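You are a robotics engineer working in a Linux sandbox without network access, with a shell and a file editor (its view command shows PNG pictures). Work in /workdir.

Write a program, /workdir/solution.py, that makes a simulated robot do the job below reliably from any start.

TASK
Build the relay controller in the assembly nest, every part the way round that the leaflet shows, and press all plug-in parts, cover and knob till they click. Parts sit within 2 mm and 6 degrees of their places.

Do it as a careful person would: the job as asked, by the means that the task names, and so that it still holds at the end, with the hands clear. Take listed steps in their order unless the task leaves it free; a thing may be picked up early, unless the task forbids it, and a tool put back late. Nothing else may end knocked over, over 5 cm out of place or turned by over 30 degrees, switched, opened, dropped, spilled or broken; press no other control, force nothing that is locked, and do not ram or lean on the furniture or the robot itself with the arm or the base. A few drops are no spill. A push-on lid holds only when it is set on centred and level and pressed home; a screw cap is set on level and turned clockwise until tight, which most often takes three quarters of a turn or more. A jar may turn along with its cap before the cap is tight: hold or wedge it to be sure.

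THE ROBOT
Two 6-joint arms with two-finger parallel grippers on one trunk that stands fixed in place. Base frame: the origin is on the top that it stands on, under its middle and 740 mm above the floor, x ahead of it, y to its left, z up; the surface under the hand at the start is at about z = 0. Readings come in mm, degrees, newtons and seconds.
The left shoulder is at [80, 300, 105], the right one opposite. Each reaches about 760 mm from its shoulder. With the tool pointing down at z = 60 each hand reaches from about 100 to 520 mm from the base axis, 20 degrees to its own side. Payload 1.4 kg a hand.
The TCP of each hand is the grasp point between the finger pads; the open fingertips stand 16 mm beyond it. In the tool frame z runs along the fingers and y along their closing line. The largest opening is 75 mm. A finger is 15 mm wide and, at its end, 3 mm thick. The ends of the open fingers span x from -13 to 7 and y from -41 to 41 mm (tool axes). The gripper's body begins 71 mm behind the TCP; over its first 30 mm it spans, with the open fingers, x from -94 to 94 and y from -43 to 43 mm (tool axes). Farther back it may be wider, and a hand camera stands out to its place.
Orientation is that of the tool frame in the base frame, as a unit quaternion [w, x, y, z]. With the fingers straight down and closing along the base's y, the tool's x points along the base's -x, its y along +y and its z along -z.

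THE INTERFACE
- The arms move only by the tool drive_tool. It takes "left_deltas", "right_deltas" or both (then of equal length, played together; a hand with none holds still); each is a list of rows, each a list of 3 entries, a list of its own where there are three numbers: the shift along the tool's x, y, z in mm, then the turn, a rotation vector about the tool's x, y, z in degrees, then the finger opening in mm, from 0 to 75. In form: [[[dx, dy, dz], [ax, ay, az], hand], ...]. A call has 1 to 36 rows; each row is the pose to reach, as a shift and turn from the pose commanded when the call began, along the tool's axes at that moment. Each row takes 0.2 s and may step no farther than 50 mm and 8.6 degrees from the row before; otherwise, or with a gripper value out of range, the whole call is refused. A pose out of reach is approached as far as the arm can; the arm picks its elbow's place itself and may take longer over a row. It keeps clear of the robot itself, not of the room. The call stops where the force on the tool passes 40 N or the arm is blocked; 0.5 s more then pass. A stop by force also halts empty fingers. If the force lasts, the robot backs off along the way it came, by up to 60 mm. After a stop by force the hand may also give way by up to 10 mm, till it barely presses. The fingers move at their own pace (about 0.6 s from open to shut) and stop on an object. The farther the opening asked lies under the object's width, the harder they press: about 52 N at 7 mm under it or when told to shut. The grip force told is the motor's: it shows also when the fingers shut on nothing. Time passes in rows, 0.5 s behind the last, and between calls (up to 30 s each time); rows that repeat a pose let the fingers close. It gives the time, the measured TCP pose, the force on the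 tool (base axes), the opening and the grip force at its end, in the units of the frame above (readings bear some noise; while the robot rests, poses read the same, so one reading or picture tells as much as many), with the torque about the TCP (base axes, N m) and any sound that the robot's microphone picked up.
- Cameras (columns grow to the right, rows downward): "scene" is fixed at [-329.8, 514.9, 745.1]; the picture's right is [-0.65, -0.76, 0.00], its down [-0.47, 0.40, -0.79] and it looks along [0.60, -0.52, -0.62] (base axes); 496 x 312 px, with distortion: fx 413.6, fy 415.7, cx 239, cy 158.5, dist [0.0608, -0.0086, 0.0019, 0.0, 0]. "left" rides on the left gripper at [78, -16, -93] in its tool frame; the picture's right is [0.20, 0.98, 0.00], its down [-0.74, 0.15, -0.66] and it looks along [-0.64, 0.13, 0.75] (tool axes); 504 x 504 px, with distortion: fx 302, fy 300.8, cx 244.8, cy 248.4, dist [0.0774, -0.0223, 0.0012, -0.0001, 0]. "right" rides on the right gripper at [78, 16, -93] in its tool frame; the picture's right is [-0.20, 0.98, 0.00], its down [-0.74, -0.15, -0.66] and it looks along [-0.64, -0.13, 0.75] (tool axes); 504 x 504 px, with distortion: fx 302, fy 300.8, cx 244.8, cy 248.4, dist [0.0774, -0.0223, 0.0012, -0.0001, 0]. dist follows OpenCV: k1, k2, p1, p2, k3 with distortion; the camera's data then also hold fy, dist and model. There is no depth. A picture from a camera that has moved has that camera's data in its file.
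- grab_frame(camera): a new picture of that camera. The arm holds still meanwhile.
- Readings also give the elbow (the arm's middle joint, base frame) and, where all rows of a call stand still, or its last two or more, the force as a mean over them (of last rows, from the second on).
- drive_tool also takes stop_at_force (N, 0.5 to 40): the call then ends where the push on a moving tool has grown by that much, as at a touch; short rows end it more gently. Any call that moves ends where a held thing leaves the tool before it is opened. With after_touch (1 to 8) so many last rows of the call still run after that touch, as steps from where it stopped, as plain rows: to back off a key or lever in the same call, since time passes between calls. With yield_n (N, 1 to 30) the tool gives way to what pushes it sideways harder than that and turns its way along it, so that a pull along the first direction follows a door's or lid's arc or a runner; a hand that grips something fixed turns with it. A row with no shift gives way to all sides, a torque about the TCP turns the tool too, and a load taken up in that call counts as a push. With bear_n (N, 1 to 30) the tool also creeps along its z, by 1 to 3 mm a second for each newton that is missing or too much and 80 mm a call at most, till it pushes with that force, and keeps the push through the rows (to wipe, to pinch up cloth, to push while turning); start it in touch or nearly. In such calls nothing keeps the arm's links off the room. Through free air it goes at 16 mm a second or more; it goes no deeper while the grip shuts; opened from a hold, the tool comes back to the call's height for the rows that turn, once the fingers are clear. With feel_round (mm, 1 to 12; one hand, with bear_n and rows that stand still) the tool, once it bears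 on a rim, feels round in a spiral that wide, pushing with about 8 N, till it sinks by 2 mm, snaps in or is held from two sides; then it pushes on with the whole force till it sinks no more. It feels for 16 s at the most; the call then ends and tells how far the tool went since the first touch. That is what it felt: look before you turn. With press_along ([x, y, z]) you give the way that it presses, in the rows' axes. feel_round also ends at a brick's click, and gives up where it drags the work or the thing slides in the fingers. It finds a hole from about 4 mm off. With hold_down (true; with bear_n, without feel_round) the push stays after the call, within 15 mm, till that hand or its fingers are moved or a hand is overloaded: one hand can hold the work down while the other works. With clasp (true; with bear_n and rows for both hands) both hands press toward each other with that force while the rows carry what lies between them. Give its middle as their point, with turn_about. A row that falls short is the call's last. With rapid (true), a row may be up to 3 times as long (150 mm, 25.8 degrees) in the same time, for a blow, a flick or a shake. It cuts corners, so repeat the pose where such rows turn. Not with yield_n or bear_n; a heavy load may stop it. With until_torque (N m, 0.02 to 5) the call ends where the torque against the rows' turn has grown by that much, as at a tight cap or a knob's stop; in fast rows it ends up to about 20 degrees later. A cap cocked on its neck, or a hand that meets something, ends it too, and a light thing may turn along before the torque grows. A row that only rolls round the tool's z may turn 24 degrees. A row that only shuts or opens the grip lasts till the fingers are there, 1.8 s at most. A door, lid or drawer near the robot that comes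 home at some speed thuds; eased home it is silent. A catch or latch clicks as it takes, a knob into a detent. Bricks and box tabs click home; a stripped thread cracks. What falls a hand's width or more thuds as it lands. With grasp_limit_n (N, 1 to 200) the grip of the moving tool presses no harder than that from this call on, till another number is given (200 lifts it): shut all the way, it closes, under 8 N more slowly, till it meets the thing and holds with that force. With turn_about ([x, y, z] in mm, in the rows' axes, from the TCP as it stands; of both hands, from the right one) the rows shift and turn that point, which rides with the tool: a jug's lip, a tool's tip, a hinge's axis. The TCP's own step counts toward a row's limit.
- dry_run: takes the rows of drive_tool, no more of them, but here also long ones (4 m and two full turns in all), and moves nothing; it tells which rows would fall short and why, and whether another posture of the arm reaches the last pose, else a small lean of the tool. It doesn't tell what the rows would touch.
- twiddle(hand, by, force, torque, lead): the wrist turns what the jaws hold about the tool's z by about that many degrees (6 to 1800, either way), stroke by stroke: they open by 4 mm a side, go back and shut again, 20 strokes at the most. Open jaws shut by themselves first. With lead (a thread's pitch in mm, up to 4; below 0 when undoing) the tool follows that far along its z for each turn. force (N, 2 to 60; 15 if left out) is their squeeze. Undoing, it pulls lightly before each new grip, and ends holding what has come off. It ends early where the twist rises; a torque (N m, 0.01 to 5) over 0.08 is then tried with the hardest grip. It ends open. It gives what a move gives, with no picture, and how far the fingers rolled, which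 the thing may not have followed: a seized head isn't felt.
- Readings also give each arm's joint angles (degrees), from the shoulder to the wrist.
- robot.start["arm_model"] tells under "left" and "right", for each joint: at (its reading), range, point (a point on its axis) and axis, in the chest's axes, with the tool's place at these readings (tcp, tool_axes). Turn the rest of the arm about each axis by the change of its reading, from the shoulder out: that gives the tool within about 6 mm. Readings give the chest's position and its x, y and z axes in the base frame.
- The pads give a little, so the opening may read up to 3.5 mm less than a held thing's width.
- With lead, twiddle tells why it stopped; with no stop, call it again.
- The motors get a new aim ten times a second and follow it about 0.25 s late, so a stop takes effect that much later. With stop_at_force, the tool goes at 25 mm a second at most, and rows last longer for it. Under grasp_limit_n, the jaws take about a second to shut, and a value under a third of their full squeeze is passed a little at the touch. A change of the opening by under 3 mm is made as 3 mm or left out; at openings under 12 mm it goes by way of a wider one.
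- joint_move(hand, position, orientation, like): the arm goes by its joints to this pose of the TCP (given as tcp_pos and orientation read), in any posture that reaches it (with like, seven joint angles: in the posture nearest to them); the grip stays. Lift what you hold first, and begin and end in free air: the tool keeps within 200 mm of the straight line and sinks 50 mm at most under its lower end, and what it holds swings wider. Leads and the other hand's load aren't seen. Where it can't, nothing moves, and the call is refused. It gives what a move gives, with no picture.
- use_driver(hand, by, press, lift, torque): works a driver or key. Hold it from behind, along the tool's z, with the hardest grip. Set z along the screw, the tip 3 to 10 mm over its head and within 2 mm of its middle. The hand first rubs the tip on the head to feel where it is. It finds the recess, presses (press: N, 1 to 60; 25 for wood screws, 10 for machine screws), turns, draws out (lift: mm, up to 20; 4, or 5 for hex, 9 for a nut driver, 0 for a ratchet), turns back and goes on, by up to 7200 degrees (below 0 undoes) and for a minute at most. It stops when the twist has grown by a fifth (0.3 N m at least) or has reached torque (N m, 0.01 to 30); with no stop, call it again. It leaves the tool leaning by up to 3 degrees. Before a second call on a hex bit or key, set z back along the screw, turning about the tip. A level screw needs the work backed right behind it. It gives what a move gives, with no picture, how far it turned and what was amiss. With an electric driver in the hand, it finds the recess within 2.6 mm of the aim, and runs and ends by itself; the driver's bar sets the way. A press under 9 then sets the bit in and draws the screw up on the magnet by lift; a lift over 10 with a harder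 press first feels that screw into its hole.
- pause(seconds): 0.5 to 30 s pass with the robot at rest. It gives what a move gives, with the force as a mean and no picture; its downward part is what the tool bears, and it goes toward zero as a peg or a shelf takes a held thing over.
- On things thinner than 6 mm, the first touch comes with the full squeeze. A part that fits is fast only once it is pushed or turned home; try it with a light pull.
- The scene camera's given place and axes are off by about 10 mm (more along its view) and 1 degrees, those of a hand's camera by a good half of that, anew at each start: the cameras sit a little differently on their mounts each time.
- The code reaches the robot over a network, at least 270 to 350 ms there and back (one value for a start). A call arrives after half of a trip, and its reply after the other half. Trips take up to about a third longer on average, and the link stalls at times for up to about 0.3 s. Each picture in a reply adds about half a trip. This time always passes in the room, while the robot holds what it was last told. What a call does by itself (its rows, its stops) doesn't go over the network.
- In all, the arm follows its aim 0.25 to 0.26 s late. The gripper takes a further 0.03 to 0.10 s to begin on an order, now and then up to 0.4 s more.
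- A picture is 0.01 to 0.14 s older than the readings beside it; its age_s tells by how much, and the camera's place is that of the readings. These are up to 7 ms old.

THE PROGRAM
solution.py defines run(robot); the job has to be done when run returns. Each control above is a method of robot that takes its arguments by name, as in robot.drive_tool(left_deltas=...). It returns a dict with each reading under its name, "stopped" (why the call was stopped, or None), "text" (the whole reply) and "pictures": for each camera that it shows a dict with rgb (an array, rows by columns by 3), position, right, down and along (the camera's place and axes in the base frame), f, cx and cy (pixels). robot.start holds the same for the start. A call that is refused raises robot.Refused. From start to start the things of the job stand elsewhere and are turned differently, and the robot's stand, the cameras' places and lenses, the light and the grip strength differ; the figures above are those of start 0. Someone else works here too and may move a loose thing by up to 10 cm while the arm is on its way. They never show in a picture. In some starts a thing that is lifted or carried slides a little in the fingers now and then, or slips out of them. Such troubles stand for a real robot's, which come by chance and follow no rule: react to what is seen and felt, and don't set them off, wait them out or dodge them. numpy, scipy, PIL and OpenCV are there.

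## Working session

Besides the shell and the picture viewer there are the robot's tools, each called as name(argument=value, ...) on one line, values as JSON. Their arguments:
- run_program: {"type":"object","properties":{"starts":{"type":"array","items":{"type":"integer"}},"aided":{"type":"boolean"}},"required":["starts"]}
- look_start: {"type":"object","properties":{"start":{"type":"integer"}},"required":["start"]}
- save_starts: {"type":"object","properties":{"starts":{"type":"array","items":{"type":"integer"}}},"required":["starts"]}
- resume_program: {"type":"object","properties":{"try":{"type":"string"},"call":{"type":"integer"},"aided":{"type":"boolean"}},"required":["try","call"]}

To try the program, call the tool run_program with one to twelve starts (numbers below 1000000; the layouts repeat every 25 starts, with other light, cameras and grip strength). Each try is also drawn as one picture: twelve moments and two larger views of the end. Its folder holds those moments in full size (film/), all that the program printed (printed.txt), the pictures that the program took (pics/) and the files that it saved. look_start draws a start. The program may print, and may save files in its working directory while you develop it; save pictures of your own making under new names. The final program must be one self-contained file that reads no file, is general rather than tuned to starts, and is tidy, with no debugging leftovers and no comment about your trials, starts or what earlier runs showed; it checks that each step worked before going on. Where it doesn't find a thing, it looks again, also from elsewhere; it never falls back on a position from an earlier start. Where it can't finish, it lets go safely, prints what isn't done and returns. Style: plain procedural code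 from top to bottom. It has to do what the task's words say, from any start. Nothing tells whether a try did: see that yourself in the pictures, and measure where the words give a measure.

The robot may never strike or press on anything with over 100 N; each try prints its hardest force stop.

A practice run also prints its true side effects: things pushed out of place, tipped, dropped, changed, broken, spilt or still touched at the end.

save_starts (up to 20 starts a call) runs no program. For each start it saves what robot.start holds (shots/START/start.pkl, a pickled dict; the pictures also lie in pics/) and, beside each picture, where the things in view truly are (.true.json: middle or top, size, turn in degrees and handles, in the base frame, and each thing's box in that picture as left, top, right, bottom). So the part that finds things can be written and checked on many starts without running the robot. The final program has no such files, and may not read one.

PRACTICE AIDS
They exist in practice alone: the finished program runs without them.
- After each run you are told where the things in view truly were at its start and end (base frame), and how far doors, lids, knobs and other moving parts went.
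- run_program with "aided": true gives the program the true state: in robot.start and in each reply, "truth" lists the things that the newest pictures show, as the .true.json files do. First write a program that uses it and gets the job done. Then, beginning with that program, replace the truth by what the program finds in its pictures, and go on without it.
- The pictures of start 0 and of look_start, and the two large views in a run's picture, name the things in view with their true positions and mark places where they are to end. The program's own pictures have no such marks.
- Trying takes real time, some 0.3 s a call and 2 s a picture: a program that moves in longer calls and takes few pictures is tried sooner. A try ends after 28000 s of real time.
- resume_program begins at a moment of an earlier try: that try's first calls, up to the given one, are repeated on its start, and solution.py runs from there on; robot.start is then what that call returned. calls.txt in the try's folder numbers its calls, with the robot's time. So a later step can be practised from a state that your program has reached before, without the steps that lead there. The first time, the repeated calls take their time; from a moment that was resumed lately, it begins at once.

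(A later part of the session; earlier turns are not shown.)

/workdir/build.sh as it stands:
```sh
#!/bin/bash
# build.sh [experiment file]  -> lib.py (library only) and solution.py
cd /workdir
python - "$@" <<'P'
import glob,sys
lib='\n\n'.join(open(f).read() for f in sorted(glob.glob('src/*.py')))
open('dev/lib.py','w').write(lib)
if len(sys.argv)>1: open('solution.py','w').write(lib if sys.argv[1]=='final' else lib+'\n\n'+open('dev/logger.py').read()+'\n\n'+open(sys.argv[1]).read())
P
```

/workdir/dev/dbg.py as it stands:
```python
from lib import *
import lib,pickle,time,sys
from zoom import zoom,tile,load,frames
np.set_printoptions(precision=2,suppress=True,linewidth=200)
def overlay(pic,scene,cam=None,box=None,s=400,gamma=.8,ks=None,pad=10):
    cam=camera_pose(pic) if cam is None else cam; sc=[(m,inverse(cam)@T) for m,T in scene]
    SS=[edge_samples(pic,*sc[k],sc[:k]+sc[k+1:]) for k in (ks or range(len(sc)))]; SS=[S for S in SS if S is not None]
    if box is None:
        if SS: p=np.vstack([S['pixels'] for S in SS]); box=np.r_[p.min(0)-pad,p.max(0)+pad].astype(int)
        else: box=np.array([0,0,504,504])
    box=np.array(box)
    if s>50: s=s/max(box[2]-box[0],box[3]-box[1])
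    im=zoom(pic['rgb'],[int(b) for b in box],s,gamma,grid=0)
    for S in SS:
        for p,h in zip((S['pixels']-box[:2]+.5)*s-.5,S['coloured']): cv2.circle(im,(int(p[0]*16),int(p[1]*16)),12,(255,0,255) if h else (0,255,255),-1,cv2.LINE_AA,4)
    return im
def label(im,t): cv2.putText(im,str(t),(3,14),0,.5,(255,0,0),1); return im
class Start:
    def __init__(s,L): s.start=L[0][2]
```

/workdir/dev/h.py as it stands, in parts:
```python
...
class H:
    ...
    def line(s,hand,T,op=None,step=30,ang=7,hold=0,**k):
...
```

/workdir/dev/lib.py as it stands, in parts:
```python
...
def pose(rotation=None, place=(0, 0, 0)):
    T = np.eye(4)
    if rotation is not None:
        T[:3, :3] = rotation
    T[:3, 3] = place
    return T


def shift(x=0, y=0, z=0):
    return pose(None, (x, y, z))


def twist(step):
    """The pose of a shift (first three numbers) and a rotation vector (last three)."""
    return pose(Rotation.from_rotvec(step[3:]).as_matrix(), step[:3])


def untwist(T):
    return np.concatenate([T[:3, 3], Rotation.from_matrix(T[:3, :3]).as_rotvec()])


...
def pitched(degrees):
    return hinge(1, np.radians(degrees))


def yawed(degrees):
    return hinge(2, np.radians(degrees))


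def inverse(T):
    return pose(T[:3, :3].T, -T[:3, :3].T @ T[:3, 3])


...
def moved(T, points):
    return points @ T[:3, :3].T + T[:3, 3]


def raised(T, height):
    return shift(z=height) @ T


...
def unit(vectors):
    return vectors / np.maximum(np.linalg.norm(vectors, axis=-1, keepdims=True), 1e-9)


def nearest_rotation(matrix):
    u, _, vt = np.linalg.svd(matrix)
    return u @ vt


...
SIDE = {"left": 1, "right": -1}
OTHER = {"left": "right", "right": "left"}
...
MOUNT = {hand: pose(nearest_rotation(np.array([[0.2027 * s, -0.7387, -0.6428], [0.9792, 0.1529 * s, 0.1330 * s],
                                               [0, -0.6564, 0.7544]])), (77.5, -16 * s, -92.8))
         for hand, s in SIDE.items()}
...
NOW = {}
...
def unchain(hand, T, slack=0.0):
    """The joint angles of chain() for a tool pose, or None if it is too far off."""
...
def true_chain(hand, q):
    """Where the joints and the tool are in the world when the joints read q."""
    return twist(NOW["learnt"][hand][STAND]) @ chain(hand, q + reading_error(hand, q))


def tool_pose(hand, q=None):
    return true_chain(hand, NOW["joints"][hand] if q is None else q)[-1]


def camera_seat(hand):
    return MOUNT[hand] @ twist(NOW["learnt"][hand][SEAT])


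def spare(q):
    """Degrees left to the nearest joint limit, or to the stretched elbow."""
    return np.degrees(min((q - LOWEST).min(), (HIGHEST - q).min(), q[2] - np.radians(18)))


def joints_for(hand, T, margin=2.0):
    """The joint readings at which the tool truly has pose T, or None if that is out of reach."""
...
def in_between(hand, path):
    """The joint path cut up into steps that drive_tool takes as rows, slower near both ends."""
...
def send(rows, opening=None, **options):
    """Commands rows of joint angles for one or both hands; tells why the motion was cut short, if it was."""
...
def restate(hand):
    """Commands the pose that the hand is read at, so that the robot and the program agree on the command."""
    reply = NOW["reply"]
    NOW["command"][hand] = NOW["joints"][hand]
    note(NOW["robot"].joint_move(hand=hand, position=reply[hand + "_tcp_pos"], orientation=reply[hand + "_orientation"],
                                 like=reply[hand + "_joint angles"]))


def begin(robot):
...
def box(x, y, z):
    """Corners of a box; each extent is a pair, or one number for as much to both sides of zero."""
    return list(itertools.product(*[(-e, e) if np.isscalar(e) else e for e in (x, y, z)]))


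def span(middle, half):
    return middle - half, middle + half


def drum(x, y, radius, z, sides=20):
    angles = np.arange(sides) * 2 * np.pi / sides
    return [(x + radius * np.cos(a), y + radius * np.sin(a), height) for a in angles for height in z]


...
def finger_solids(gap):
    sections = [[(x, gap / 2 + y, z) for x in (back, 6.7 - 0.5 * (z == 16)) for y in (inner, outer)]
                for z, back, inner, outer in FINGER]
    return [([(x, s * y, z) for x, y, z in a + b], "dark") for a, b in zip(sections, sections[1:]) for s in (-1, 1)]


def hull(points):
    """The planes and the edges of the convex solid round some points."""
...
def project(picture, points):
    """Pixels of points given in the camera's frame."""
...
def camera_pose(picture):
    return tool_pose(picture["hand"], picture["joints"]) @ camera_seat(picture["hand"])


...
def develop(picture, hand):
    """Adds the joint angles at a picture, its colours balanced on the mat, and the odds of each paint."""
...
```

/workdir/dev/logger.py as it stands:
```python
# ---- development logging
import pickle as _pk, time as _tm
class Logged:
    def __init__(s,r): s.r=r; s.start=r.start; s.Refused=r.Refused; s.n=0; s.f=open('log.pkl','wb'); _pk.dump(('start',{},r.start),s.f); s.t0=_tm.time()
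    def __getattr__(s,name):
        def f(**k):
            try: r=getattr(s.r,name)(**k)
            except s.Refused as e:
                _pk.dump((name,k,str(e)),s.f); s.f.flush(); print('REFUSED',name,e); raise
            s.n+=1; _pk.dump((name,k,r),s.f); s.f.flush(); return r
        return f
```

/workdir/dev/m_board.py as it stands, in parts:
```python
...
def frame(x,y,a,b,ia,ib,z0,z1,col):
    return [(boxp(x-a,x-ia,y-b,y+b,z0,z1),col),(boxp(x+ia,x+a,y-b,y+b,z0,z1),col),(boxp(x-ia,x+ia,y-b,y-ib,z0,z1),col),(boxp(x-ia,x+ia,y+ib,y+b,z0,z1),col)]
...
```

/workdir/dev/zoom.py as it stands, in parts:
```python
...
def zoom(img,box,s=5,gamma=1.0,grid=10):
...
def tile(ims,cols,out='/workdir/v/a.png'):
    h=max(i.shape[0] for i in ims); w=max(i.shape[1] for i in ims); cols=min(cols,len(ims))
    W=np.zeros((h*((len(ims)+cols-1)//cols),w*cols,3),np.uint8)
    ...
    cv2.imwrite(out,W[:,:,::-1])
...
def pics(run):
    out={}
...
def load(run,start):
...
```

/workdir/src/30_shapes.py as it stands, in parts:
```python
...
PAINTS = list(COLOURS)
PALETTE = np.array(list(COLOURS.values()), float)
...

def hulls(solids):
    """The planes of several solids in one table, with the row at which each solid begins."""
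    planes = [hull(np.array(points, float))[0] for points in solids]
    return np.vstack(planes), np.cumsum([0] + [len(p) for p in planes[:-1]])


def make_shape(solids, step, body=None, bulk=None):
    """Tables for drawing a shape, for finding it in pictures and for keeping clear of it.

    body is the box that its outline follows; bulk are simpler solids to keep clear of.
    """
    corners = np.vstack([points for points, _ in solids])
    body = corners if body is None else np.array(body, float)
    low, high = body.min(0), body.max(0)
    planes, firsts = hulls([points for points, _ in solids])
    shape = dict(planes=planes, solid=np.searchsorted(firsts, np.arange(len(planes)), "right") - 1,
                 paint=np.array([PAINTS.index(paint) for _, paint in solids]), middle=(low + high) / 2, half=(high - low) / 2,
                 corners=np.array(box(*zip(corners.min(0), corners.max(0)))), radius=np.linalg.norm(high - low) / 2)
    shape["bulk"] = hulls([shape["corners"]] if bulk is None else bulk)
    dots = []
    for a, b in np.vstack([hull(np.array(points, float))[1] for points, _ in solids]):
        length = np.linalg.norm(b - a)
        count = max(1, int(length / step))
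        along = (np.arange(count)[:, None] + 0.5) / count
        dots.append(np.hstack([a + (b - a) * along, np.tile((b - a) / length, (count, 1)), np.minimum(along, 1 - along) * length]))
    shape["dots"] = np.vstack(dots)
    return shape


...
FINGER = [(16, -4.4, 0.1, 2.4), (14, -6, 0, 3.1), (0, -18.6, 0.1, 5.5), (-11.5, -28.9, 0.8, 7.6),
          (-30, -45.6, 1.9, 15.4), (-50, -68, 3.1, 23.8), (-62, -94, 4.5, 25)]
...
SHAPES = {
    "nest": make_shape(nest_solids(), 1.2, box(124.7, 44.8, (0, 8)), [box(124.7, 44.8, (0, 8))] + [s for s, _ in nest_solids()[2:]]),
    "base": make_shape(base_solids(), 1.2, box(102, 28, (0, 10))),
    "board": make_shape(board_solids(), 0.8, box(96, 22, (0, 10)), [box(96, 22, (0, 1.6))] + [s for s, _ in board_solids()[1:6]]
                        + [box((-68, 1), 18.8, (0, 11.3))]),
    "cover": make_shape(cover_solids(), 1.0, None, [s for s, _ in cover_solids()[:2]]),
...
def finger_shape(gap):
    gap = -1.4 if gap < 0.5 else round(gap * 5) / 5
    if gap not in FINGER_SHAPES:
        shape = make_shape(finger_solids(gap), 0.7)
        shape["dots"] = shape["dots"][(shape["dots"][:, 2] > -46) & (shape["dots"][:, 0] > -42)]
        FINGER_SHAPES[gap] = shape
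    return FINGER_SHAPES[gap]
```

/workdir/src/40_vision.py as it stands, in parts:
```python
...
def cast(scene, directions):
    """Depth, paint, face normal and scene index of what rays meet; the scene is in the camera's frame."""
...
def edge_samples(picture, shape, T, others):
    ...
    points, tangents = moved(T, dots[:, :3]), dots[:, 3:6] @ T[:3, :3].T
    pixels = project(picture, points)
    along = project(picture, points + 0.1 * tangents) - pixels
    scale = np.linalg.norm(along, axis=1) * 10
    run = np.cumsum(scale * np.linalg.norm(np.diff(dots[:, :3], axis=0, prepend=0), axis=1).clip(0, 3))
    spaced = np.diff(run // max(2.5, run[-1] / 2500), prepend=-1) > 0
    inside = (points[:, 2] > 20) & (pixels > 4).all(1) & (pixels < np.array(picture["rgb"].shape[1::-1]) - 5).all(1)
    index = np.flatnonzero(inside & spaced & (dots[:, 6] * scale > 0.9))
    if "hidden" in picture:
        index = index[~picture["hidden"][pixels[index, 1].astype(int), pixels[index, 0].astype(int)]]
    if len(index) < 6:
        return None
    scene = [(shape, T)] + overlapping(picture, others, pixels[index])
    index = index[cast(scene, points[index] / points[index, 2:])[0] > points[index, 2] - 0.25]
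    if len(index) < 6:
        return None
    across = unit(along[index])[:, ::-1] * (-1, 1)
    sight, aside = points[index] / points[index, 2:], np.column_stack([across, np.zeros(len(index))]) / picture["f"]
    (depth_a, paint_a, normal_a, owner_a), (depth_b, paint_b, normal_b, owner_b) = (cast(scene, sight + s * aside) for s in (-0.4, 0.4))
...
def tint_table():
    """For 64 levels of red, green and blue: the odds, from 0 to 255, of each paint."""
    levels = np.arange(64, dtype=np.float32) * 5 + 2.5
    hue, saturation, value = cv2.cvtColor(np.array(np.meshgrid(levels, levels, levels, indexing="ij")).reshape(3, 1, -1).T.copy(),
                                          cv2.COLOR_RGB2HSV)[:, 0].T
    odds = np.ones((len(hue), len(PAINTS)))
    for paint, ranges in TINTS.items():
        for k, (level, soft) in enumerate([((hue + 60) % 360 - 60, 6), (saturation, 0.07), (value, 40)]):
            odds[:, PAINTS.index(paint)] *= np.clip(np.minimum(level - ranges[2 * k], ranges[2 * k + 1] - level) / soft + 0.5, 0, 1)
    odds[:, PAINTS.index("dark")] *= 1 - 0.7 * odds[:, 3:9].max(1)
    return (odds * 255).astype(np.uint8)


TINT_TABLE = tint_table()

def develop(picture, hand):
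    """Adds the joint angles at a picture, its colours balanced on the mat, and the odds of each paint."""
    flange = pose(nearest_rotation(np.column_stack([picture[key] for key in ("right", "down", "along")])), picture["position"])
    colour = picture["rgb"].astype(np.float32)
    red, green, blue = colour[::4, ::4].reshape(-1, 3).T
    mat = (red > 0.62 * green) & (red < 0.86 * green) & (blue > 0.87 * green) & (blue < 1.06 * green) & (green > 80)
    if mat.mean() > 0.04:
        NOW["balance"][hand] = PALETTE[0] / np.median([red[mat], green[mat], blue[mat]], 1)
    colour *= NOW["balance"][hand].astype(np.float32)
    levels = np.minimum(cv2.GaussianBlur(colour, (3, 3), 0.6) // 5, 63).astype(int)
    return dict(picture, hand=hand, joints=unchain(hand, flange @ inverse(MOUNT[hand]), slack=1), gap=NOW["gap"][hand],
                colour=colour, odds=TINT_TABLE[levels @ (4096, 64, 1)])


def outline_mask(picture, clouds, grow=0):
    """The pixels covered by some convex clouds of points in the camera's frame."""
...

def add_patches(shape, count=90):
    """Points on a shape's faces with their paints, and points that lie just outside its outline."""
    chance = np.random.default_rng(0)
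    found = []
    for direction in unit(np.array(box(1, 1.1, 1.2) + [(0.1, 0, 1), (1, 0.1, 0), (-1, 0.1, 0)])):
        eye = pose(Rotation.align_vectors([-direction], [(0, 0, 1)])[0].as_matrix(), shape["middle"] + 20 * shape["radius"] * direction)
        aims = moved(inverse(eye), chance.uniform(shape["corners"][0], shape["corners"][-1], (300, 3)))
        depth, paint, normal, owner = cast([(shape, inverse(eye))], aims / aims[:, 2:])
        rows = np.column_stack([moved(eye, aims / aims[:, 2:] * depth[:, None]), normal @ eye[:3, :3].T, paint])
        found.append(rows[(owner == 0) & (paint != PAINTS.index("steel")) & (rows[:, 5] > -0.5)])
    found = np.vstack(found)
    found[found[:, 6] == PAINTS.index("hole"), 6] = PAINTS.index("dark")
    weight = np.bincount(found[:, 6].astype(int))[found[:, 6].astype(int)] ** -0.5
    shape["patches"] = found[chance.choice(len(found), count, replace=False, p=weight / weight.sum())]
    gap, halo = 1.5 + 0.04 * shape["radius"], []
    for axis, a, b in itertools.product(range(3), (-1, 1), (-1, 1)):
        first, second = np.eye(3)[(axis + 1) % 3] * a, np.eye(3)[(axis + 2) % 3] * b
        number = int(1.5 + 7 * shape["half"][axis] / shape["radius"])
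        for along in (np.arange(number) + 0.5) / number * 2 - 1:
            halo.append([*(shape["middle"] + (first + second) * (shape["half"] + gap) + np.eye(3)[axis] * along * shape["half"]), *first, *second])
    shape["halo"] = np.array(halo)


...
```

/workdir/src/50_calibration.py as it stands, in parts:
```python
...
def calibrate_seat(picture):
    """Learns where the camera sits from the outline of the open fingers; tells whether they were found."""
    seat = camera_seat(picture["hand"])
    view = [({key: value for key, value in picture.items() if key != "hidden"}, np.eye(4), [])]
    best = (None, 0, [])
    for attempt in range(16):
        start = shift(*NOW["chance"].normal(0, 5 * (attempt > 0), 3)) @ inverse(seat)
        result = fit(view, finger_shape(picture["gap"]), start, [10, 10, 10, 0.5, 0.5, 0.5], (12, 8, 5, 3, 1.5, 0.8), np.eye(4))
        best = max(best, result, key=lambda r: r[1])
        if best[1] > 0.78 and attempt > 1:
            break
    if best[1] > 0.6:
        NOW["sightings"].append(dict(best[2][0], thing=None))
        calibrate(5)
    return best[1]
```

View /workdir/v/a.png

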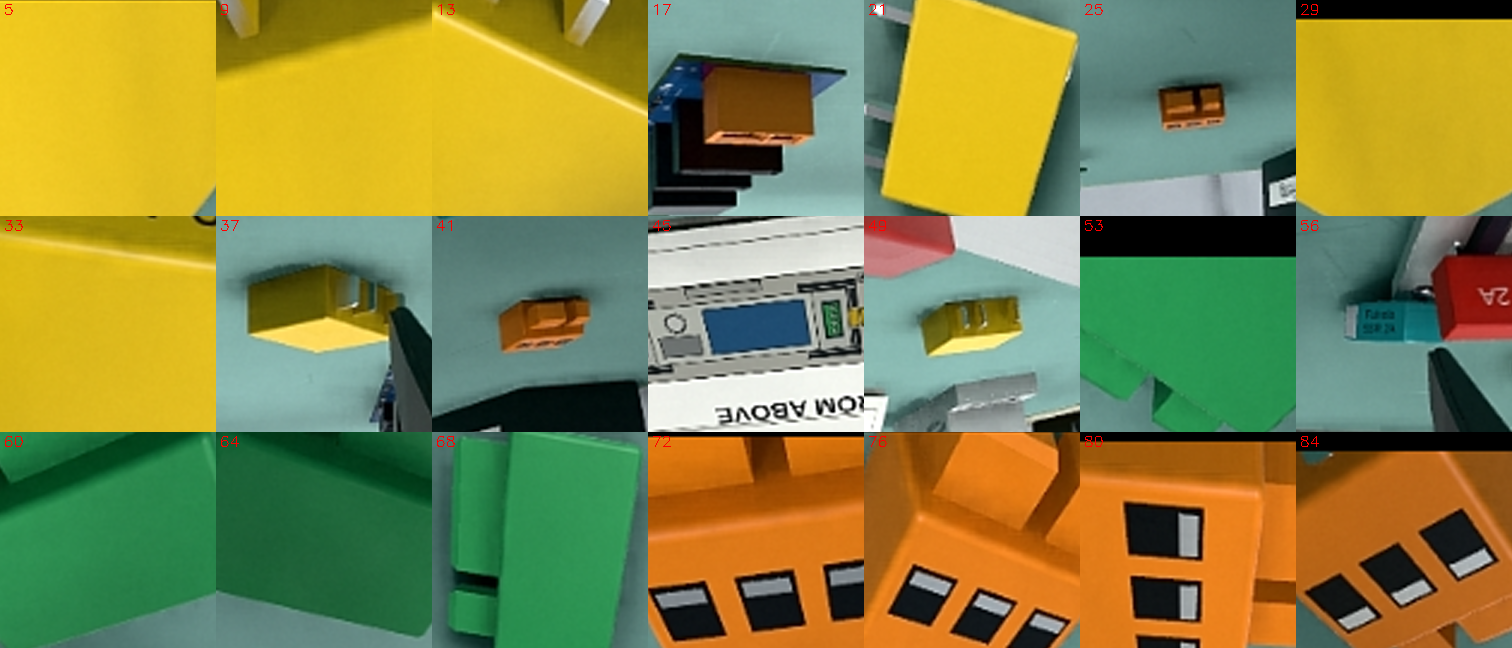

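```bash
cd /workdir && cat > src/55_bulk.py <<'P'
# ---------------------------------------------------------------- keeping clear
# An obstacle is a (middle, radius, planes, first plane of each solid) in the world frame.

LINKS = [(0, box(40, 40, (-90, 35))), (1, box(33, 40, (-33, 297))), (2, box(33, 38, 33) + box((-90, -30), 33, (30, 70))),
         (2, box((-90, -30), 36, (30, 275))), (3, box((-72, 35), 33, (20, 105))), (4, box(32, 32, (-30, 60)))]
FIXTURES = [box((14, 86), span(300 * side, 100), (0, 22)) for side in (-1, 1)] + [drum(0, 0, 54, (0, 75), 10), drum(0, 0, 34, (0, 900), 8)]


def gripper_solids(hand, gap):
    """The fingers (first twelve), the rail, the motor, and the camera with its stalk, in the tool frame."""
    camera = camera_seat(hand) if NOW else MOUNT[hand]
    lens = [tuple(p) for p in moved(camera, np.array(box(11, 11, (-22, 2))))]
    return ([points for points, _ in finger_solids(gap)] + [box((-94, 7), max(43, 25 + gap / 2), (-82, -62)),
            drum(-44, 0, 31, (-170, -80), 10), lens, [p for p in lens if p[2] < camera[2, 3] - 8] + box((-16, -14), 12, (-135, -115))])
P
./build.sh; cd dev; python - <<'P'
from dbg import *
import zoom
P=zoom.pics(6); ims=[]
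for i in [k for k in P if 15<k<45][:8:]:
    p=P[i]; r=p['reply']
    class R: start=r
    begin(R); pic=develop(p,p['hand']); cam=inverse(camera_pose(pic)); o=OTHER[p['hand']]
    F=true_chain(o,NOW['joints'][o]); im=(255*(p['rgb']/255)**.6).astype(np.uint8).copy()
    for T,c in [(F[k],c) for k,c in LINKS]+[(F[-1],c) for c in gripper_solids(o,NOW['gap'][o])[12:]]:
        for a,b in hull(np.array(c,float))[1]:
            q=moved(cam@T,np.array([a,b]))
            if q[:,2].min()>30 and np.abs(q[:,:2]/q[:,2:]).max()<1.3:
                u=project(pic,q).astype(int); cv2.line(im,tuple(map(int,u[0])),tuple(map(int,u[1])),(255,0,255),1,cv2.LINE_AA)
    ims.append(label(im[:400],i))
tile(ims[:6],3)
P
```

```text
(no output)
```

View /workdir/v/a.png

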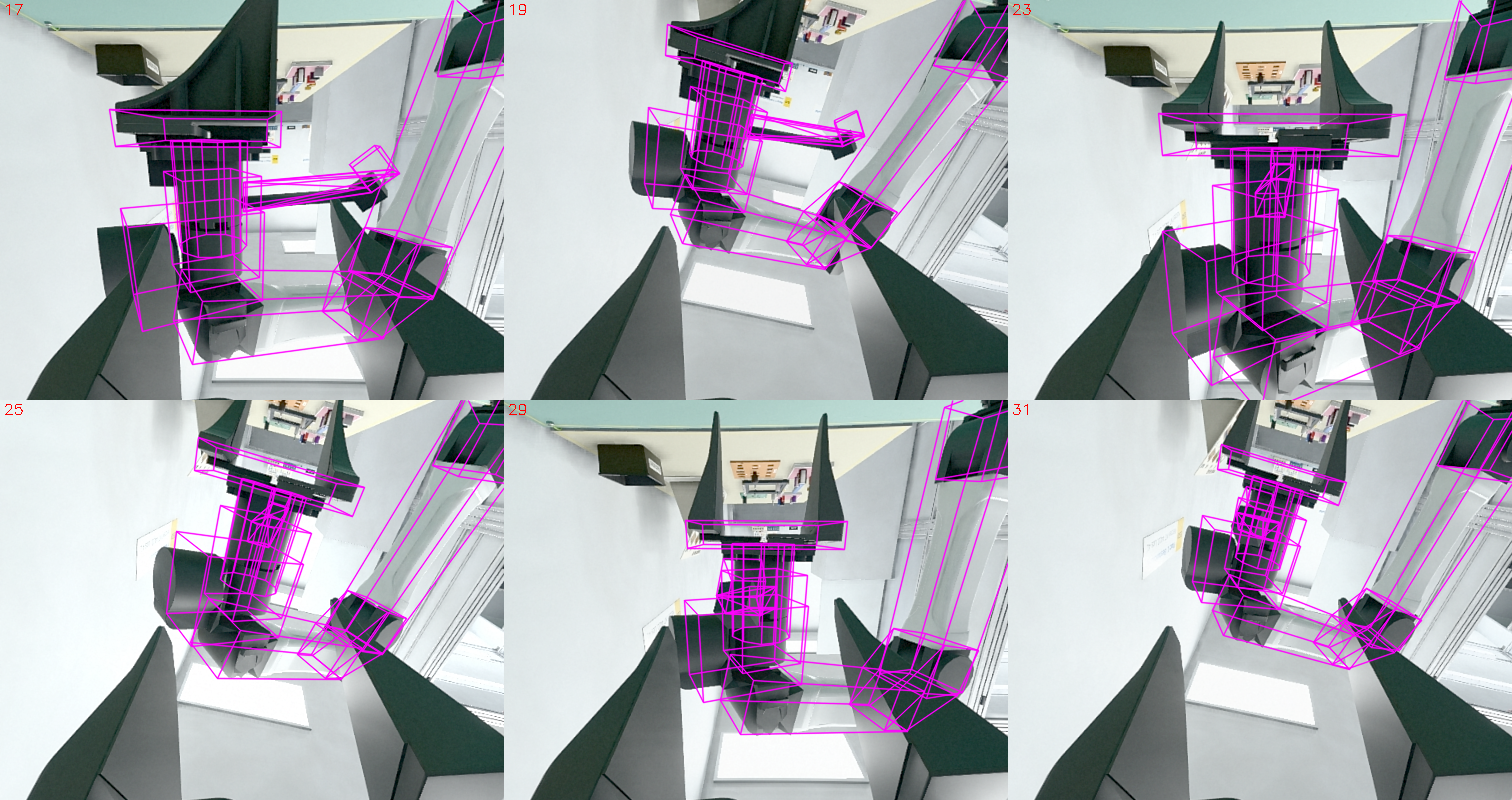

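```bash
cd /workdir/dev && cat ../runs/010_start25/solution.py | head -70; cat h.py | head -70; cat ../runs/010_start25/printed.txt | cut -c1-200 | head -60
```

```text
import sys,os,time
sys.path.insert(0,'/workdir/dev')
from h import *
def run(robot):
    h=H(robot); R='right'; t0=time.time(); rg=np.random.default_rng(0)
    T0=tool([300,-200,90],0,0,-60); q0=ik(R,T0); h.jm(R,T0,1)
    def play(qs):
        Ts=[fk(R,q) for q in qs]; r=h.call('drive_tool',right_deltas=h.rows(R,Ts)); h.cmd[R]=Ts[-1]; return tcp(r,R)
    def now(): return (ik(R,tcp(h.last,R))+joints(h.last,R))/2
    d=np.radians([.3,.35,.35,.4,.35,.35]); pat=np.array([1,1,-1,1,1,1])
    A=[3,-2.4,1.9,-1.5,1.2,-.9,.6,-.3,0,0]
    S={'plain':lambda q,e:[q]*3,
       'dith1':lambda q,e:[q+a*d*pat for a in A],
       'dith2':lambda q,e:[q+a*d*pat*.7 for a in A for k in(0,1)],
       'ff1':lambda q,e:[q+d*np.tanh(e/np.radians(.08))]*3+[q],
       'ff.6':lambda q,e:[q+.6*d*np.tanh(e/np.radians(.08))]*3+[q]}
    for name,f in S.items():
        E=[];Q=[]
        for k in range(10):
            T=T0@pose(Rot.from_rotvec(np.radians(rg.normal(0,.3,3))).as_matrix(),rg.normal(0,1.2,3)); q=ik(R,T)
            M=play(f(q,q-now())); E.append(np.r_[M[:3,3]-T[:3,3],rv(M@inv(T))]); Q.append(np.degrees(now()-q))
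        print(name,'mean',np.mean(E,0),'sd',np.std(E,0),'q mean',np.mean(Q,0),'sd',np.std(Q,0))
    for j in range(6):
        play([q0+a*d*pat for a in A]); out=[]
        for a in (.2,.4,.6,.8,1,1.2,.9,.7,.5,.3,.1,-.1):
            q=q0.copy(); q[j]+=np.radians(a); play([q]); out.append(np.degrees(now()-q0)[j])
        print('ramp',j,np.array(out))
    h.save(); print('real',time.time()-t0)
import pickle,time,numpy as np
from kin import *
np.set_printoptions(precision=2,suppress=True,linewidth=200)
class H:
    def __init__(s,robot):
        s.r=robot; s.log=[('start',{},robot.start)]; s.last=robot.start; s.cmd={h:tcp(robot.start,h) for h in SIDE}; s.open={h:75 for h in SIDE}
    def call(s,name,**k):
        t=time.time()
        try: r=getattr(s.r,name)(**k)
        except s.r.Refused as e:
            print('REFUSED',name,e); return None
        s.log.append((name,k,r))
        if 'left_tcp_pos' in r: s.last=r
        s.dt=time.time()-t
        return r
    def jm(s,hand,T,quiet=False):
        q=ik(hand,T)
        if margin(q)<1: print('no ik',hand,T[:3,3],None if q is None else np.degrees(q)); return None
        r=s.call('joint_move',hand=hand,position=[float(x) for x in T[:3,3]],orientation=quat(T),like=[float(x) for x in np.insert(np.degrees(q),2,0)])
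        if r is None: return r
        s.cmd[hand]=T
        if not quiet: s.rep(hand,'jm')
        return r
    def rep(s,hand,tag=''):
        r=s.last; T=s.cmd[hand]; M=tcp(r,hand); q=ik(hand,T)
        print(tag,len(s.log)-1,hand,'t',r['t'],'real %.1f'%s.dt,'cmd',T[:3,3],'err',M[:3,3]-T[:3,3],rv(M@inv(T)),'dq',None if q is None else np.degrees(joints(r,hand)-q),'F',r[hand+'_contact_force'],'gap',r[hand+'_finger_gap'],r['stopped'] or '',list(r.get('pictures') or []))
    def pic(s,cam):
        r=s.call('grab_frame',camera=cam); print('pic',len(s.log)-1,cam,'real %.1f'%s.dt); return r['pictures'][cam]
    def rows(s,hand,Ts,op=None):
        C=inv(s.cmd[hand]); op=s.open[hand] if op is None else op
        return [[[float(x) for x in (C@T)[:3,3]],[float(x) for x in rv(C@T)],float(op)] for T in Ts]
    def line(s,hand,T,op=None,step=30,ang=7,hold=0,**k):
        A=s.cmd[hand]; w=rv(inv(A)@T)
        n=int(max(1,np.ceil(np.linalg.norm(T[:3,3]-A[:3,3])/step),np.ceil(np.linalg.norm(w)/ang)))
        Ts=[pose(A[:3,:3]@Rot.from_rotvec(np.radians(w)*(i+1)/n).as_matrix(),A[:3,3]+(T[:3,3]-A[:3,3])*(i+1)/n) for i in range(n)]+[T]*hold
        r=s.call('drive_tool',**{hand+'_deltas':s.rows(hand,Ts,op)},**k)
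        if r is None: return r
        s.cmd[hand]=T
        if op is not None: s.open[hand]=op
        s.rep(hand,'ln'); return r
    def save(s,name='log.pkl'):
        pickle.dump(s.log,open(name,'wb'))
def view(hand,target,dist,az,el,px=(245,130),minz=25,prefer=None):
    """tool pose whose camera sees target at pixel px from azimuth az/elevation el (direction target->camera)"""
    d=np.array([(px[0]-244.8)/302,(px[1]-248.4)/301,1.0]); d/=np.linalg.norm(d)
    az,el=np.radians([az,el]); u=-np.array([np.cos(el)*np.cos(az),np.cos(el)*np.sin(az),np.sin(el)])
    R0=Rot.align_vectors([u],[d])[0].as_matrix(); best=None
    for a in np.radians(np.arange(0,360,5)):
        T=pose(Rot.from_rotvec(u*a).as_matrix()@R0,np.array(target)-u*dist)@inv(MOUNT[hand])
        q=ik(hand,T); m=margin(q)
        pts=np.array([[x,y,z,1] for x,z in((-13,16),(7,16),(-94,-71),(94,-93),(-94,-101),(-100,-200)) for y in(-43,43)])@T.T
        if m<3 or pts[:,2].min()<minz or (prefer and not prefer(pts)): continue
        s=min(m,15)-20*T[2,2]
        if best is None or s>best[0]: best=(s,T)
    return None if best is None else best[1]
plain mean [-0.51  0.53 -0.45 -0.05  0.18  0.05] sd [0.72 0.71 0.52 0.19 0.24 0.09] q mean [ 0.12  0.14 -0.03  0.06 -0.04  0.08] sd [0.22 0.16 0.22 0.16 0.25 0.22]
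dith1 mean [-0.13 -0.2  -0.22 -0.04  0.08  0.03] sd [0.39 0.39 0.34 0.09 0.1  0.08] q mean [-0.02  0.05  0.02  0.03  0.01 -0.04] sd [0.06 0.07 0.06 0.07 0.06 0.08]
dith2 mean [-0.07 -0.16 -0.35 -0.05  0.07 -0.01] sd [0.49 0.38 0.34 0.16 0.08 0.11] q mean [-0.02  0.05  0.03 -0.    0.01 -0.01] sd [0.09 0.15 0.14 0.08 0.15 0.12]
ff1 mean [-0.04 -0.21 -0.1  -0.05  0.07 -0.03] sd [0.49 0.79 0.42 0.16 0.13 0.14] q mean [-0.03  0.05 -0.02  0.05  0.   -0.  ] sd [0.18 0.13 0.1  0.11 0.13 0.12]
ff.6 mean [ 0.34 -0.42  0.32  0.04  0.03 -0.03] sd [0.66 0.37 0.3  0.11 0.19 0.17] q mean [-0.12  0.01 -0.1   0.08 -0.04 -0.1 ] sd [0.12 0.18 0.18 0.13 0.12 0.11]
ramp 0 [ 0.01  0.21  0.32  0.48  0.49  0.72  0.68  0.61  0.4   0.31  0.29 -0.12]
ramp 1 [-0.01  0.2   0.21  0.5   0.53  0.56  0.67  0.66  0.67  0.48  0.34  0.08]
ramp 2 [ 0.09  0.24  0.24  0.66  0.69  1.17  0.7   0.31  0.21  0.07 -0.13 -0.15]
ramp 3 [-0.1   0.09  0.45  0.47  1.    1.    1.02  0.89  0.92  0.68  0.56  0.51]
ramp 4 [-0.05  0.21  0.21  0.64  0.64  0.9   0.91  0.8   0.8   0.59  0.27  0.32]
ramp 5 [-0.18  0.1   0.22  0.14  0.35  0.63  0.62  0.59  0.5   0.33  0.22  0.11]
real 174.6639530658722
```

```bash
cd /workdir && python - <<'P'
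s=open('src/30_shapes.py').read()
a=s.index('def hulls(solids)'); b=s.index('    dots = []')
s=s[:a]+'''def make_bulk(clouds, step=12.0, padding=0.0):
    """Tables for keeping some convex clouds of points clear of others, by padding at least."""
    clouds = [np.array(cloud, float) for cloud in clouds]
    corners, skin = np.vstack(clouds), []
    for shell in map(ConvexHull, clouds):
        for triangle in shell.points[shell.simplices]:
            count = int(np.ptp(triangle, axis=0).max() / step * 1.5) + 1
            i, j = np.tril_indices(count + 1)
            skin.append(np.column_stack([count - i, i - j, j]) / count @ triangle)
    skin = np.vstack(skin)
    skin = np.vstack([corners, skin[np.unique(np.round(skin / step), axis=0, return_index=True)[1]]])
    middle = (corners.min(0) + corners.max(0)) / 2
    return dict(clouds=clouds, planes=np.array([np.resize(hull(cloud)[0], (16, 4)) for cloud in clouds]) - (0, 0, 0, padding),
                skin=np.vstack([skin.T, np.ones(len(skin))]), middle=np.append(middle, 1), padding=padding,
                radius=np.linalg.norm(corners - middle, axis=1).max() + padding)


def make_shape(solids, step, body=None, bulk=None):
    """Tables for drawing a shape, for finding it in pictures and for keeping clear of it.

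    body is the box that its outline follows; bulk are simpler solids to keep clear of.
    """
    corners = np.vstack([points for points, _ in solids])
    body = corners if body is None else np.array(body, float)
    low, high = body.min(0), body.max(0)
    hulls = [hull(np.array(points, float)) for points, _ in solids]
    shape = dict(planes=np.vstack([planes for planes, _ in hulls]), solid=np.repeat(range(len(hulls)), [len(p) for p, _ in hulls]),
                 paint=np.array([PAINTS.index(paint) for _, paint in solids]), middle=(low + high) / 2, half=(high - low) / 2,
                 corners=np.array(box(*zip(corners.min(0), corners.max(0)))), radius=np.linalg.norm(high - low) / 2)
    shape["bulk"] = make_bulk([shape["corners"]] if bulk is None else bulk, 12 * step)
'''+s[b:]
s=s.replace("for a, b in np.vstack([hull(np.array(points, float))[1] for points, _ in solids]):","for a, b in np.vstack([edges for _, edges in hulls]):")
s=s.replace("shape = make_shape(finger_solids(gap), 0.7)","shape = make_shape(finger_solids(gap), 0.7, None, [box(1, 1, 1)])")
s=s.replace("gap = -1.4 if gap < 0.5 else round(gap * 5) / 5","gap = -1.4 if gap < 0.5 else round(gap * 4) / 4")
open('src/30_shapes.py','w').write(s)
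s=open('src/40_vision.py').read()
s=s.replace('''    if "hidden" in picture:
        index = index[~picture["hidden"][pixels[index, 1].astype(int), pixels[index, 0].astype(int)]]
''','''    index = index[~picture["covered"][pixels[index, 1].astype(int), pixels[index, 0].astype(int)]]
''')
a=s.index('def develop('); b=s.index('def add_patches')
s=s[:a]+'''def outline_mask(picture, placed, grow=0):
    """The pixels covered by some (bulk, pose in the world)."""
    mask = np.zeros(picture["rgb"].shape[:2], np.uint8)
    back = inverse(camera_pose(picture))
    for points in (moved(back @ T, cloud) for bulk, T in placed for cloud in bulk["clouds"]):
        if (points[:, 2] > 15).any():
            inner = np.vstack([points + (other - points) * part for other in points[::3] for part in (0, 0.25, 0.5, 0.75)])
            front = inner[(inner[:, 2] > 15) & (np.abs(inner[:, :2]).max(1) < 3 * inner[:, 2])]
            if len(front):
                cv2.fillConvexPoly(mask, cv2.convexHull(project(picture, front).round().astype(np.int32)), 1)
    return cv2.dilate(mask, np.ones((2 * grow + 1, 2 * grow + 1), np.uint8)) > 0


def cover_robot(picture):
    """Marks where the robot shows in a picture: all of it as hidden, and all but its fingers as covered."""
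    fingers, rest = [], [(FIXTURES, np.eye(4))]
    for hand, (q, gap) in picture["hands"].items():
        frames = true_chain(hand, q)
        gripper = gripper_bulks(hand, frames[-1], gap)
        fingers += gripper[:4]
        rest += gripper[4:5] + link_bulks(frames)[:4] if hand == picture["hand"] else gripper[4:] + link_bulks(frames)
    picture["covered"] = outline_mask(picture, rest, 2)
    picture["robot"] = picture["hidden"] = picture["covered"] | outline_mask(picture, fingers, 3)


def develop(picture, hand):
    """Adds the joint angles at a picture, its colours balanced on the mat, and the odds of each paint."""
    flange = pose(nearest_rotation(np.column_stack([picture[key] for key in ("right", "down", "along")])), picture["position"])
    colour = picture["rgb"].astype(np.float32)
    red, green, blue = colour[::4, ::4].reshape(-1, 3).T
    mat = (red > 0.62 * green) & (red < 0.86 * green) & (blue > 0.87 * green) & (blue < 1.06 * green) & (green > 80)
    if mat.mean() > 0.04:
        NOW["balance"][hand] = PALETTE[0] / np.median([red[mat], green[mat], blue[mat]], 1)
    colour *= NOW["balance"][hand].astype(np.float32)
    levels = np.minimum(cv2.GaussianBlur(colour, (3, 3), 0.6) // 5, 63).astype(int)
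    joints = dict(NOW["joints"], **{hand: unchain(hand, flange @ inverse(MOUNT[hand]), slack=1)})
    picture = dict(picture, hand=hand, joints=joints[hand], hands={h: (joints[h], NOW["gap"][h]) for h in SIDE},
                   colour=colour, odds=TINT_TABLE[levels @ (4096, 64, 1)])
    cover_robot(picture)
    return picture


def snap(hand):
    return develop(NOW["robot"].grab_frame(camera=hand)["pictures"][hand], hand)


'''+s[b:]
s=s.replace('''    odds[:, PAINTS.index("dark")] *= 1 - 0.7 * odds[:, 3:9].max(1)
''','''    odds[:, PAINTS.index("dark")] *= 1 - 0.7 * odds[:, 3:9].max(1)
    odds[:, PAINTS.index("hole")] = odds[:, PAINTS.index("dark")]
    odds[:, PAINTS.index("steel")] = np.maximum(1 - odds[:, 3:11].max(1) - 0.7 * odds[:, 0], 0)
''')
open('src/40_vision.py','w').write(s)
s=open('src/50_calibration.py').read()
s=s.replace('''[({key: value for key, value in picture.items() if key != "hidden"}, np.eye(4), [])]''','''[(dict(picture, covered=np.zeros_like(picture["covered"])), np.eye(4), [])]''').replace('''finger_shape(picture["gap"])''','''finger_shape(picture["hands"][picture["hand"]][1])''')
open('src/50_calibration.py','w').write(s)
P
rm src/55_bulk.py
cat > src/35_bulk.py <<'P'
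# ---------------------------------------------------------------- keeping clear
# What moves is a list of (bulk, pose). What it must keep clear of is a table of planes, 16 for each convex solid.

LINKS = [(frame, make_bulk([cloud], 45, 8)) for frame, cloud in [
    (0, box(40, 40, (-90, 35))), (1, box(33, 40, (-33, 297))), (2, box(33, 38, 33) + box((-90, -30), 33, (30, 70))),
    (2, box((-90, -30), 36, (30, 275))), (3, box((-98, 35), 33, (20, 105))), (4, box(32, 32, (-30, 60)))]]
FIXTURES = make_bulk([box((14, 86), span(300 * side, 100), (0, 22)) for side in (-1, 1)]
                     + [drum(0, 0, 54, (0, 75), 10), drum(0, 0, 34, (0, 900), 8)], 200, 3)
FLOOR = make_bulk([box(2000, 2000, (-100, 0))], 4000)
WALL = make_bulk([box(2000, (100, 200), 2000)], 4000)
RAIL = make_bulk([box((-94, 7), 43, (-84, -64)), box((-80, 2), 43, (-102, -84))], 18, 3)
MOTOR = make_bulk([drum(-44, 0, 31, (-170, -100), 10)], 25, 4)
LENS = make_bulk([box(12, 12, (-28, 2))], 10, 3)
STALK = make_bulk([box((-16, 78), 6, (-122, -104))], 15, 3)


def finger_bulks(side):
    sections = [[(x, side * y, z) for x in (back, 6.7) for y in (inner, outer)] for z, back, inner, outer in FINGER + [(-74, -94, 4.5, 25)]]
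    clouds = [a + b for a, b in zip(sections, sections[1:])]
    return make_bulk(clouds[:3], 4), make_bulk([clouds[3], clouds[4], clouds[5] + clouds[6]], 12, 1)


FINGERS = [(bulk, side) for side in (-1, 1) for bulk in finger_bulks(side)]


def link_bulks(frames):
    return [(bulk, frames[frame]) for frame, bulk in LINKS]


def gripper_bulks(hand, T, gap):
    """The four pieces of the fingers, then the rest of a gripper whose tool is at T."""
    return ([(bulk, T @ shift(y=side * gap / 2)) for bulk, side in FINGERS]
            + [(RAIL, T), (MOTOR, T), (LENS, T @ camera_seat(hand)), (STALK, T @ shift(y=-10 * SIDE[hand]))])


def held_bulks(hand, T):
    thing = NOW["held"].get(hand)
    return [(SHAPES[thing["kind"]]["bulk"], T @ thing["grip"])] if thing else []


def arm_bulks(hand, q):
    frames = true_chain(hand, q)
    return gripper_bulks(hand, frames[-1], NOW["gap"][hand]) + held_bulks(hand, frames[-1]) + link_bulks(frames)


def table_of(placed):
    return np.vstack([bulk["planes"] @ inverse(T) for bulk, T in placed])


def surroundings(skip=(), floor=0):
    """The table of the mat, the robot's fixed parts, the wall behind the leaflet and all things at rest but those to skip."""
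    things = [t for t in NOW["things"].values() if not any(t is other for other in [*skip, *NOW["held"].values()])]
    return table_of([(FLOOR, shift(z=floor)), (FIXTURES, np.eye(4))] + [(SHAPES[t["kind"]]["bulk"], t["pose"]) for t in things]
                    + [(WALL, t["pose"]) for t in things if t["kind"] == "leaflet"])


def leeways(movers, table, most=30.0):
    """For each solid of a table, about how near the movers come to it, up to most."""
    gaps = np.full(len(table), float(most))
    for bulk, T in movers:
        near = np.flatnonzero((table @ (T @ bulk["middle"])).max(1) < bulk["radius"] + most)
        if len(near):
            gaps[near] = np.minimum(gaps[near], (table[near] @ T @ bulk["skin"]).max(1).min(1) - bulk["padding"])
    return gaps


def leeway(movers, table, most=30.0):
    return leeways(movers, table, most).min()


def arm_leeways(hand, q, table, most=30.0):
    """leeways() of a whole arm, with those of its hand from its own shoulder and upper arm at the end."""
    movers = arm_bulks(hand, q)
    return np.append(leeways(movers[:-6] + movers[-4:], table, most), leeways(movers[:-6], table_of(movers[-6:-4]), most))
P
cat > src/60_motion.py <<'P'
# ---------------------------------------------------------------- moving

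class Trouble(Exception):
    """A step went wrong, and has to be tried again."""


LEVERS = np.array([450, 420, 330, 220, 150, 110])
FRICTION = np.radians([0.27, 0.33, 0.25, 0.35, 0.3, 0.3])
PARKED = np.radians([-25, -35, 125, 80, 90, 0])


def stride(a, b):
    """About how many mm the arm sweeps between two sets of joint angles."""
    return np.linalg.norm((np.asarray(b) - a) * LEVERS, axis=-1)


def route(hand, goal, tries=150):
    """A clear path of joint angles from the hand's command to a goal, or None."""
    start, chance = NOW["command"][hand], NOW["chance"]
    table = np.vstack([surroundings(floor=35), table_of(arm_bulks(OTHER[hand], NOW["joints"][OTHER[hand]]))])
    ends = [(q, arm_leeways(hand, q, table, 60) - 1.5) for q in (start, goal)]

    def spare_room(q):
        needed = np.min([np.minimum(room + 0.2 * stride(q, end), 22) for end, room in ends], 0)
        return (arm_leeways(hand, q, table, 60) - needed).min()

    def clear(a, b):
        done, length = 0, stride(a, b) + 1e-6
        while done < length:
            room = spare_room(a + (b - a) * done / length)
            if room < 0:
                return False
            done += 5 + 0.8 * room
        return True

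    if clear(start, goal):
        return [start, goal]
    vias = [joints_for(hand, T) for q in (start, goal) for tool in [tool_pose(hand, q)]
            for T in (tool @ shift(z=-50), raised(tool, 45), raised(tool, 100))]
    vias += [(start + goal) / 2 - np.radians([0, lift, 0, 0, 0, 0]) for lift in (8, 20)]
    trees = [[start]], [[goal]]
    for attempt in range(tries):
        via = vias[attempt] if attempt < len(vias) else (chance.dirichlet([0.6, 0.6, 0.4]) @ [start, goal, PARKED]
                                                        + chance.normal(0, chance.uniform(0.05, 0.4), 6))
        if via is None or spare(via) < 2 or spare_room(via) < 0:
            continue
        links = [next((path for path in sorted(tree, key=lambda p: stride(p[-1], via))[:3] if clear(path[-1], via)), None) for tree in trees]
        if all(links):
            path, short = links[0] + [via] + links[1][::-1], [0]
            while short[-1] < len(path) - 1:
                short.append(next(k for k in range(len(path) - 1, 0, -1) if k == short[-1] + 1 or clear(path[short[-1]], path[k])))
            return [path[k] for k in short]
        for tree, path in zip(trees, links):
            if path:
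                tree.append(path + [via])
    return None


def shimmy(q):
    """Rows that rock the joints ever less round q, so that friction leaves them close to it."""
    return [q + size * np.radians([0.3, 0.35, -0.35, 0.4, 0.35, 0.35]) for size in (2.6, -2.1, 1.7, -1.3, 1, -0.7, 0.4, 0)]


def travel(hand, goal, opening=None, exact=False):
    """Goes through free air to some joint angles, after parking the other arm if it is in the way."""
    other = OTHER[hand]
    busy = other in NOW["held"] or stride(NOW["command"][other], PARKED) < 20
    crowded = leeway(arm_bulks(hand, goal), table_of(arm_bulks(other, NOW["joints"][other])), 70) < 70
    path = route(hand, goal, 150 if busy else 12) if busy or not crowded else None
    if path is None and not busy and goal is not PARKED:
        travel(other, PARKED)
    path = path or route(hand, goal)
    if path is None:
        raise Trouble(f"no clear way for the {hand} arm")
    rows = [row for leg in zip(path, path[1:]) for row in in_between(hand, leg)]
    stopped = send({hand: rows + (shimmy(goal) if exact else [])}, opening)
    if stopped or stride(NOW["joints"][hand], goal) > 25:
        restate(hand)
        raise Trouble(f"the {hand} arm was stopped on its way: {stopped}")


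def line_rows(hand, T, step):
    """Rows that take the tool straight to T, about step mm at a time, each leading by the joints' friction."""
    first = NOW["joints"][hand]
    origin = tool_pose(hand)
    change = untwist(inverse(origin) @ T)
    count = int(max(np.linalg.norm(change[:3]) / step, np.degrees(np.linalg.norm(change[3:])) / min(6, step / 2))) + 1
    rows = [joints_for(hand, origin @ twist(change * (k + 1) / count), -0.5) for k in range(count)]
    if any(q is None for q in rows):
        raise Trouble(f"the {hand} arm can't reach that far")
    return [q + FRICTION * np.tanh((q - first) / np.radians(0.15)) for q in rows]


def glide(hand, T, step=12, opening=None, **options):
    return send({hand: line_rows(hand, T, step)}, opening, **options)


def set_jaws(hand, opening, **options):
    send({hand: [NOW["command"][hand]]}, opening, **options)
    for _ in range(3):
        before = NOW["gap"][hand]
        if abs(before - opening) < 2.5:
            break
        send({hand: [NOW["command"][hand]]})
        if abs(NOW["gap"][hand] - before) < 0.5:
            break


DOWN = pitched(180)
STANCES = [pose(Rotation.from_rotvec(np.radians(tilt) * np.array([np.cos(way), np.sin(way), 0])).as_matrix()) @ yawed(yaw) @ DOWN
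           for tilt, ways in ((0, 1), (18, 6), (36, 8), (54, 8), (72, 8)) for way in np.arange(ways) * 2 * np.pi / ways
           for yaw in range(0, 360, 24)]


def viewpoint(hands, target, distance, dislike):
    """The hand and its joint angles for a clear view of a point in the free half of the picture.

    dislike gives a cost, in mm of travel, for the direction from the point to the camera.
    """
    options = []
    for hand in hands:
        camera = camera_seat(hand)
        aim = camera[:3, :3] @ unit(np.array([0, -0.4, 1]))
        for far, stance in itertools.product((1, 1.35, 1.9), STANCES):
            toward = -stance[:3, :3] @ aim
            T = pose(stance[:3, :3], target + toward * distance * far - stance[:3, :3] @ camera[:3, 3])
            q = unchain(hand, T) if toward[2] > 0.4 and T[2, 3] > 35 else None
            if q is not None and spare(q) > 3:
                options.append((dislike(toward) + 0.5 * stride(q, NOW["joints"][hand]) + 500 * (far - 1), len(options), hand, T))
    table = surroundings()
    scene = [(SHAPES[t["kind"]], t["pose"]) for t in NOW["things"].values() if SHAPES[t["kind"]]["corners"][-1, 2] > 36]
    for _, _, hand, T in sorted(options):
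        q = joints_for(hand, T, 4)
        if q is not None and arm_leeways(hand, q, table).min() > 22:
            back = inverse(T @ camera_seat(hand))
            sight = moved(back, target[None])
            blockers = [(shape, back @ P) for shape, P in scene if np.linalg.norm(moved(P, shape["middle"]) - target) > 25]
            if cast(blockers, sight / sight[:, 2:])[0][0] > sight[0, 2] - 15:
                return hand, q
    raise Trouble("no place to look from")


def look_at(target, distance, dislike=lambda toward: 300 * abs(toward[2] - 0.9), hands=None):
    hand, q = viewpoint(hands or [h for h in SIDE if h not in NOW["held"]], np.array(target, float), distance, dislike)
    travel(hand, q)
    return snap(hand)
P
./build.sh; cd dev; python - <<'P'
import time; t=time.time()
from dbg import *
print('import',time.time()-t)
print([b['skin'].shape[1] for b,_ in FINGERS],[b['skin'].shape[1] for b in (RAIL,MOTOR,LENS,STALK)],[b['skin'].shape[1] for _,b in LINKS],{k:s['bulk']['skin'].shape[1] for k,s in SHAPES.items()})
print(max(len(hull(c)[0]) for b in [x for x,_ in FINGERS]+[x for _,x in LINKS]+[s['bulk'] for s in SHAPES.values()] for c in b['clouds']))
from lay import things
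begin(Start(load(11,0)))
SURVEY=[[0,-25,115,80,90,0],[-15,-25,120,75,120,-110],[-35,-35,110,80,75,60],[-5,-30,115,80,45,90],[-10,-10,80,80,55,110],[-60,-10,85,80,40,110],[-65,-20,105,80,65,110],np.degrees(PARKED),np.degrees(NOW['joints']['left'])]
NOW['gap']={h:0 for h in SIDE}
for q in SURVEY:
    P=np.vstack([(T@b['skin']).T[:,:3] for b,T in arm_bulks('left',np.radians(q))[:8]]); print(q,'x+|y|',(P[:,0]+abs(P[:,1])).max().round(),'x',P[:,0].max().round(),'z',P[:,2].min().round(),arm_leeways('left',np.radians(q),surroundings(),99).min().round())
t=time.time(); tb=surroundings()
for i in range(100): arm_leeways('left',PARKED,tb,60)
print((time.time()-t)*10,'ms')
t=time.time(); print(viewpoint(list(SIDE),np.array([400,0,5.]),180,lambda toward: 300 * abs(toward[2] - 0.9)),time.time()-t)
for n in range(25): print(n,[(t['centre'][:2],t.get('yaw')) for k,t in things(n) if k=='leaflet'],end='; ')
P
```

```text
import 0.7695128917694092
[166, 151, 166, 151] [101, 54, 42, 22] [42, 82, 53, 44, 42, 34] {'nest': 344, 'base': 168, 'board': 296, 'cover': 283, 'yellow relay': 86, 'teal relay': 86, 'fuse': 98, 'orange plug': 86, 'green plug': 114, 'display': 210, 'knob': 90, 'tray': 98, 'bin': 98, 'leaflet': 335}
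12
[0, -25, 115, 80, 90, 0] x+|y| 635.0 x 293.0 z 141.0 22.0
[-15, -25, 120, 75, 120, -110] x+|y| 726.0 x 270.0 z 171.0 77.0
[-35, -35, 110, 80, 75, 60] x+|y| 666.0 x 249.0 z 211.0 96.0
[-5, -30, 115, 80, 45, 90] x+|y| 568.0 x 277.0 z 226.0 80.0
[-10, -10, 80, 80, 55, 110] x+|y| 702.0 x 379.0 z 321.0 99.0
[-60, -10, 85, 80, 40, 110] x+|y| 803.0 x 346.0 z 310.0 99.0
[-65, -20, 105, 80, 65, 110] x+|y| 783.0 x 301.0 z 218.0 99.0
[-25. -35. 125.  80.  90.   0.] x+|y| 636.0 x 252.0 z 118.0 -4.0
[ 0.35 25.75 74.95 80.1  89.54  0.47] x+|y| 834.0 x 494.0 z 97.0 96.0
0.35640954971313477 ms
('left', array([0.32, 0.55, 1.53, 0.81, 0.97, 0.81])) 0.06991362571716309
0 [([616.0, -87.0], -89.0)]; 1 [([618.0, 150.0], -89.0)]; 2 [([589.0, -45.0], -135.0)]; 3 [([556.0, -34.0], -134.0)]; 4 [([582.0, -45.0], -135.0)]; 5 [([614.0, 168.0], -92.0)]; 6 [([622.0, -68.0], -90.0)]; 7 [([567.0, -41.0], -136.0)]; 8 [([563.0, -60.0], -136.0)]; 9 [([574.0, 59.0], -42.0)]; 10 [([612.0, -36.0], -134.0)]; 11 [([609.0, -29.0], -91.0)]; 12 [([585.0, 232.0], -89.0)]; 13 [([606.0, -90.0], -88.0)]; 14 [([534.0, -125.0], -134.0)]; 15 [([591.0, 18.0], -92.0)]; 16 [([580.0, -54.0], -136.0)]; 17 [([558.0, -88.0], -133.0)]; 18 [([607.0, -57.0], -135.0)]; 19 [([588.0, 109.0], -91.0)]; 20 [([608.0, 17.0], -89.0)]; 21 [([589.0, -50.0], -132.0)]; 22 [([602.0, -113.0], -88.0)]; 23 [([601.0, -165.0], -91.0)]; 24 [([575.0, -67.0], -137.0)]; 
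```

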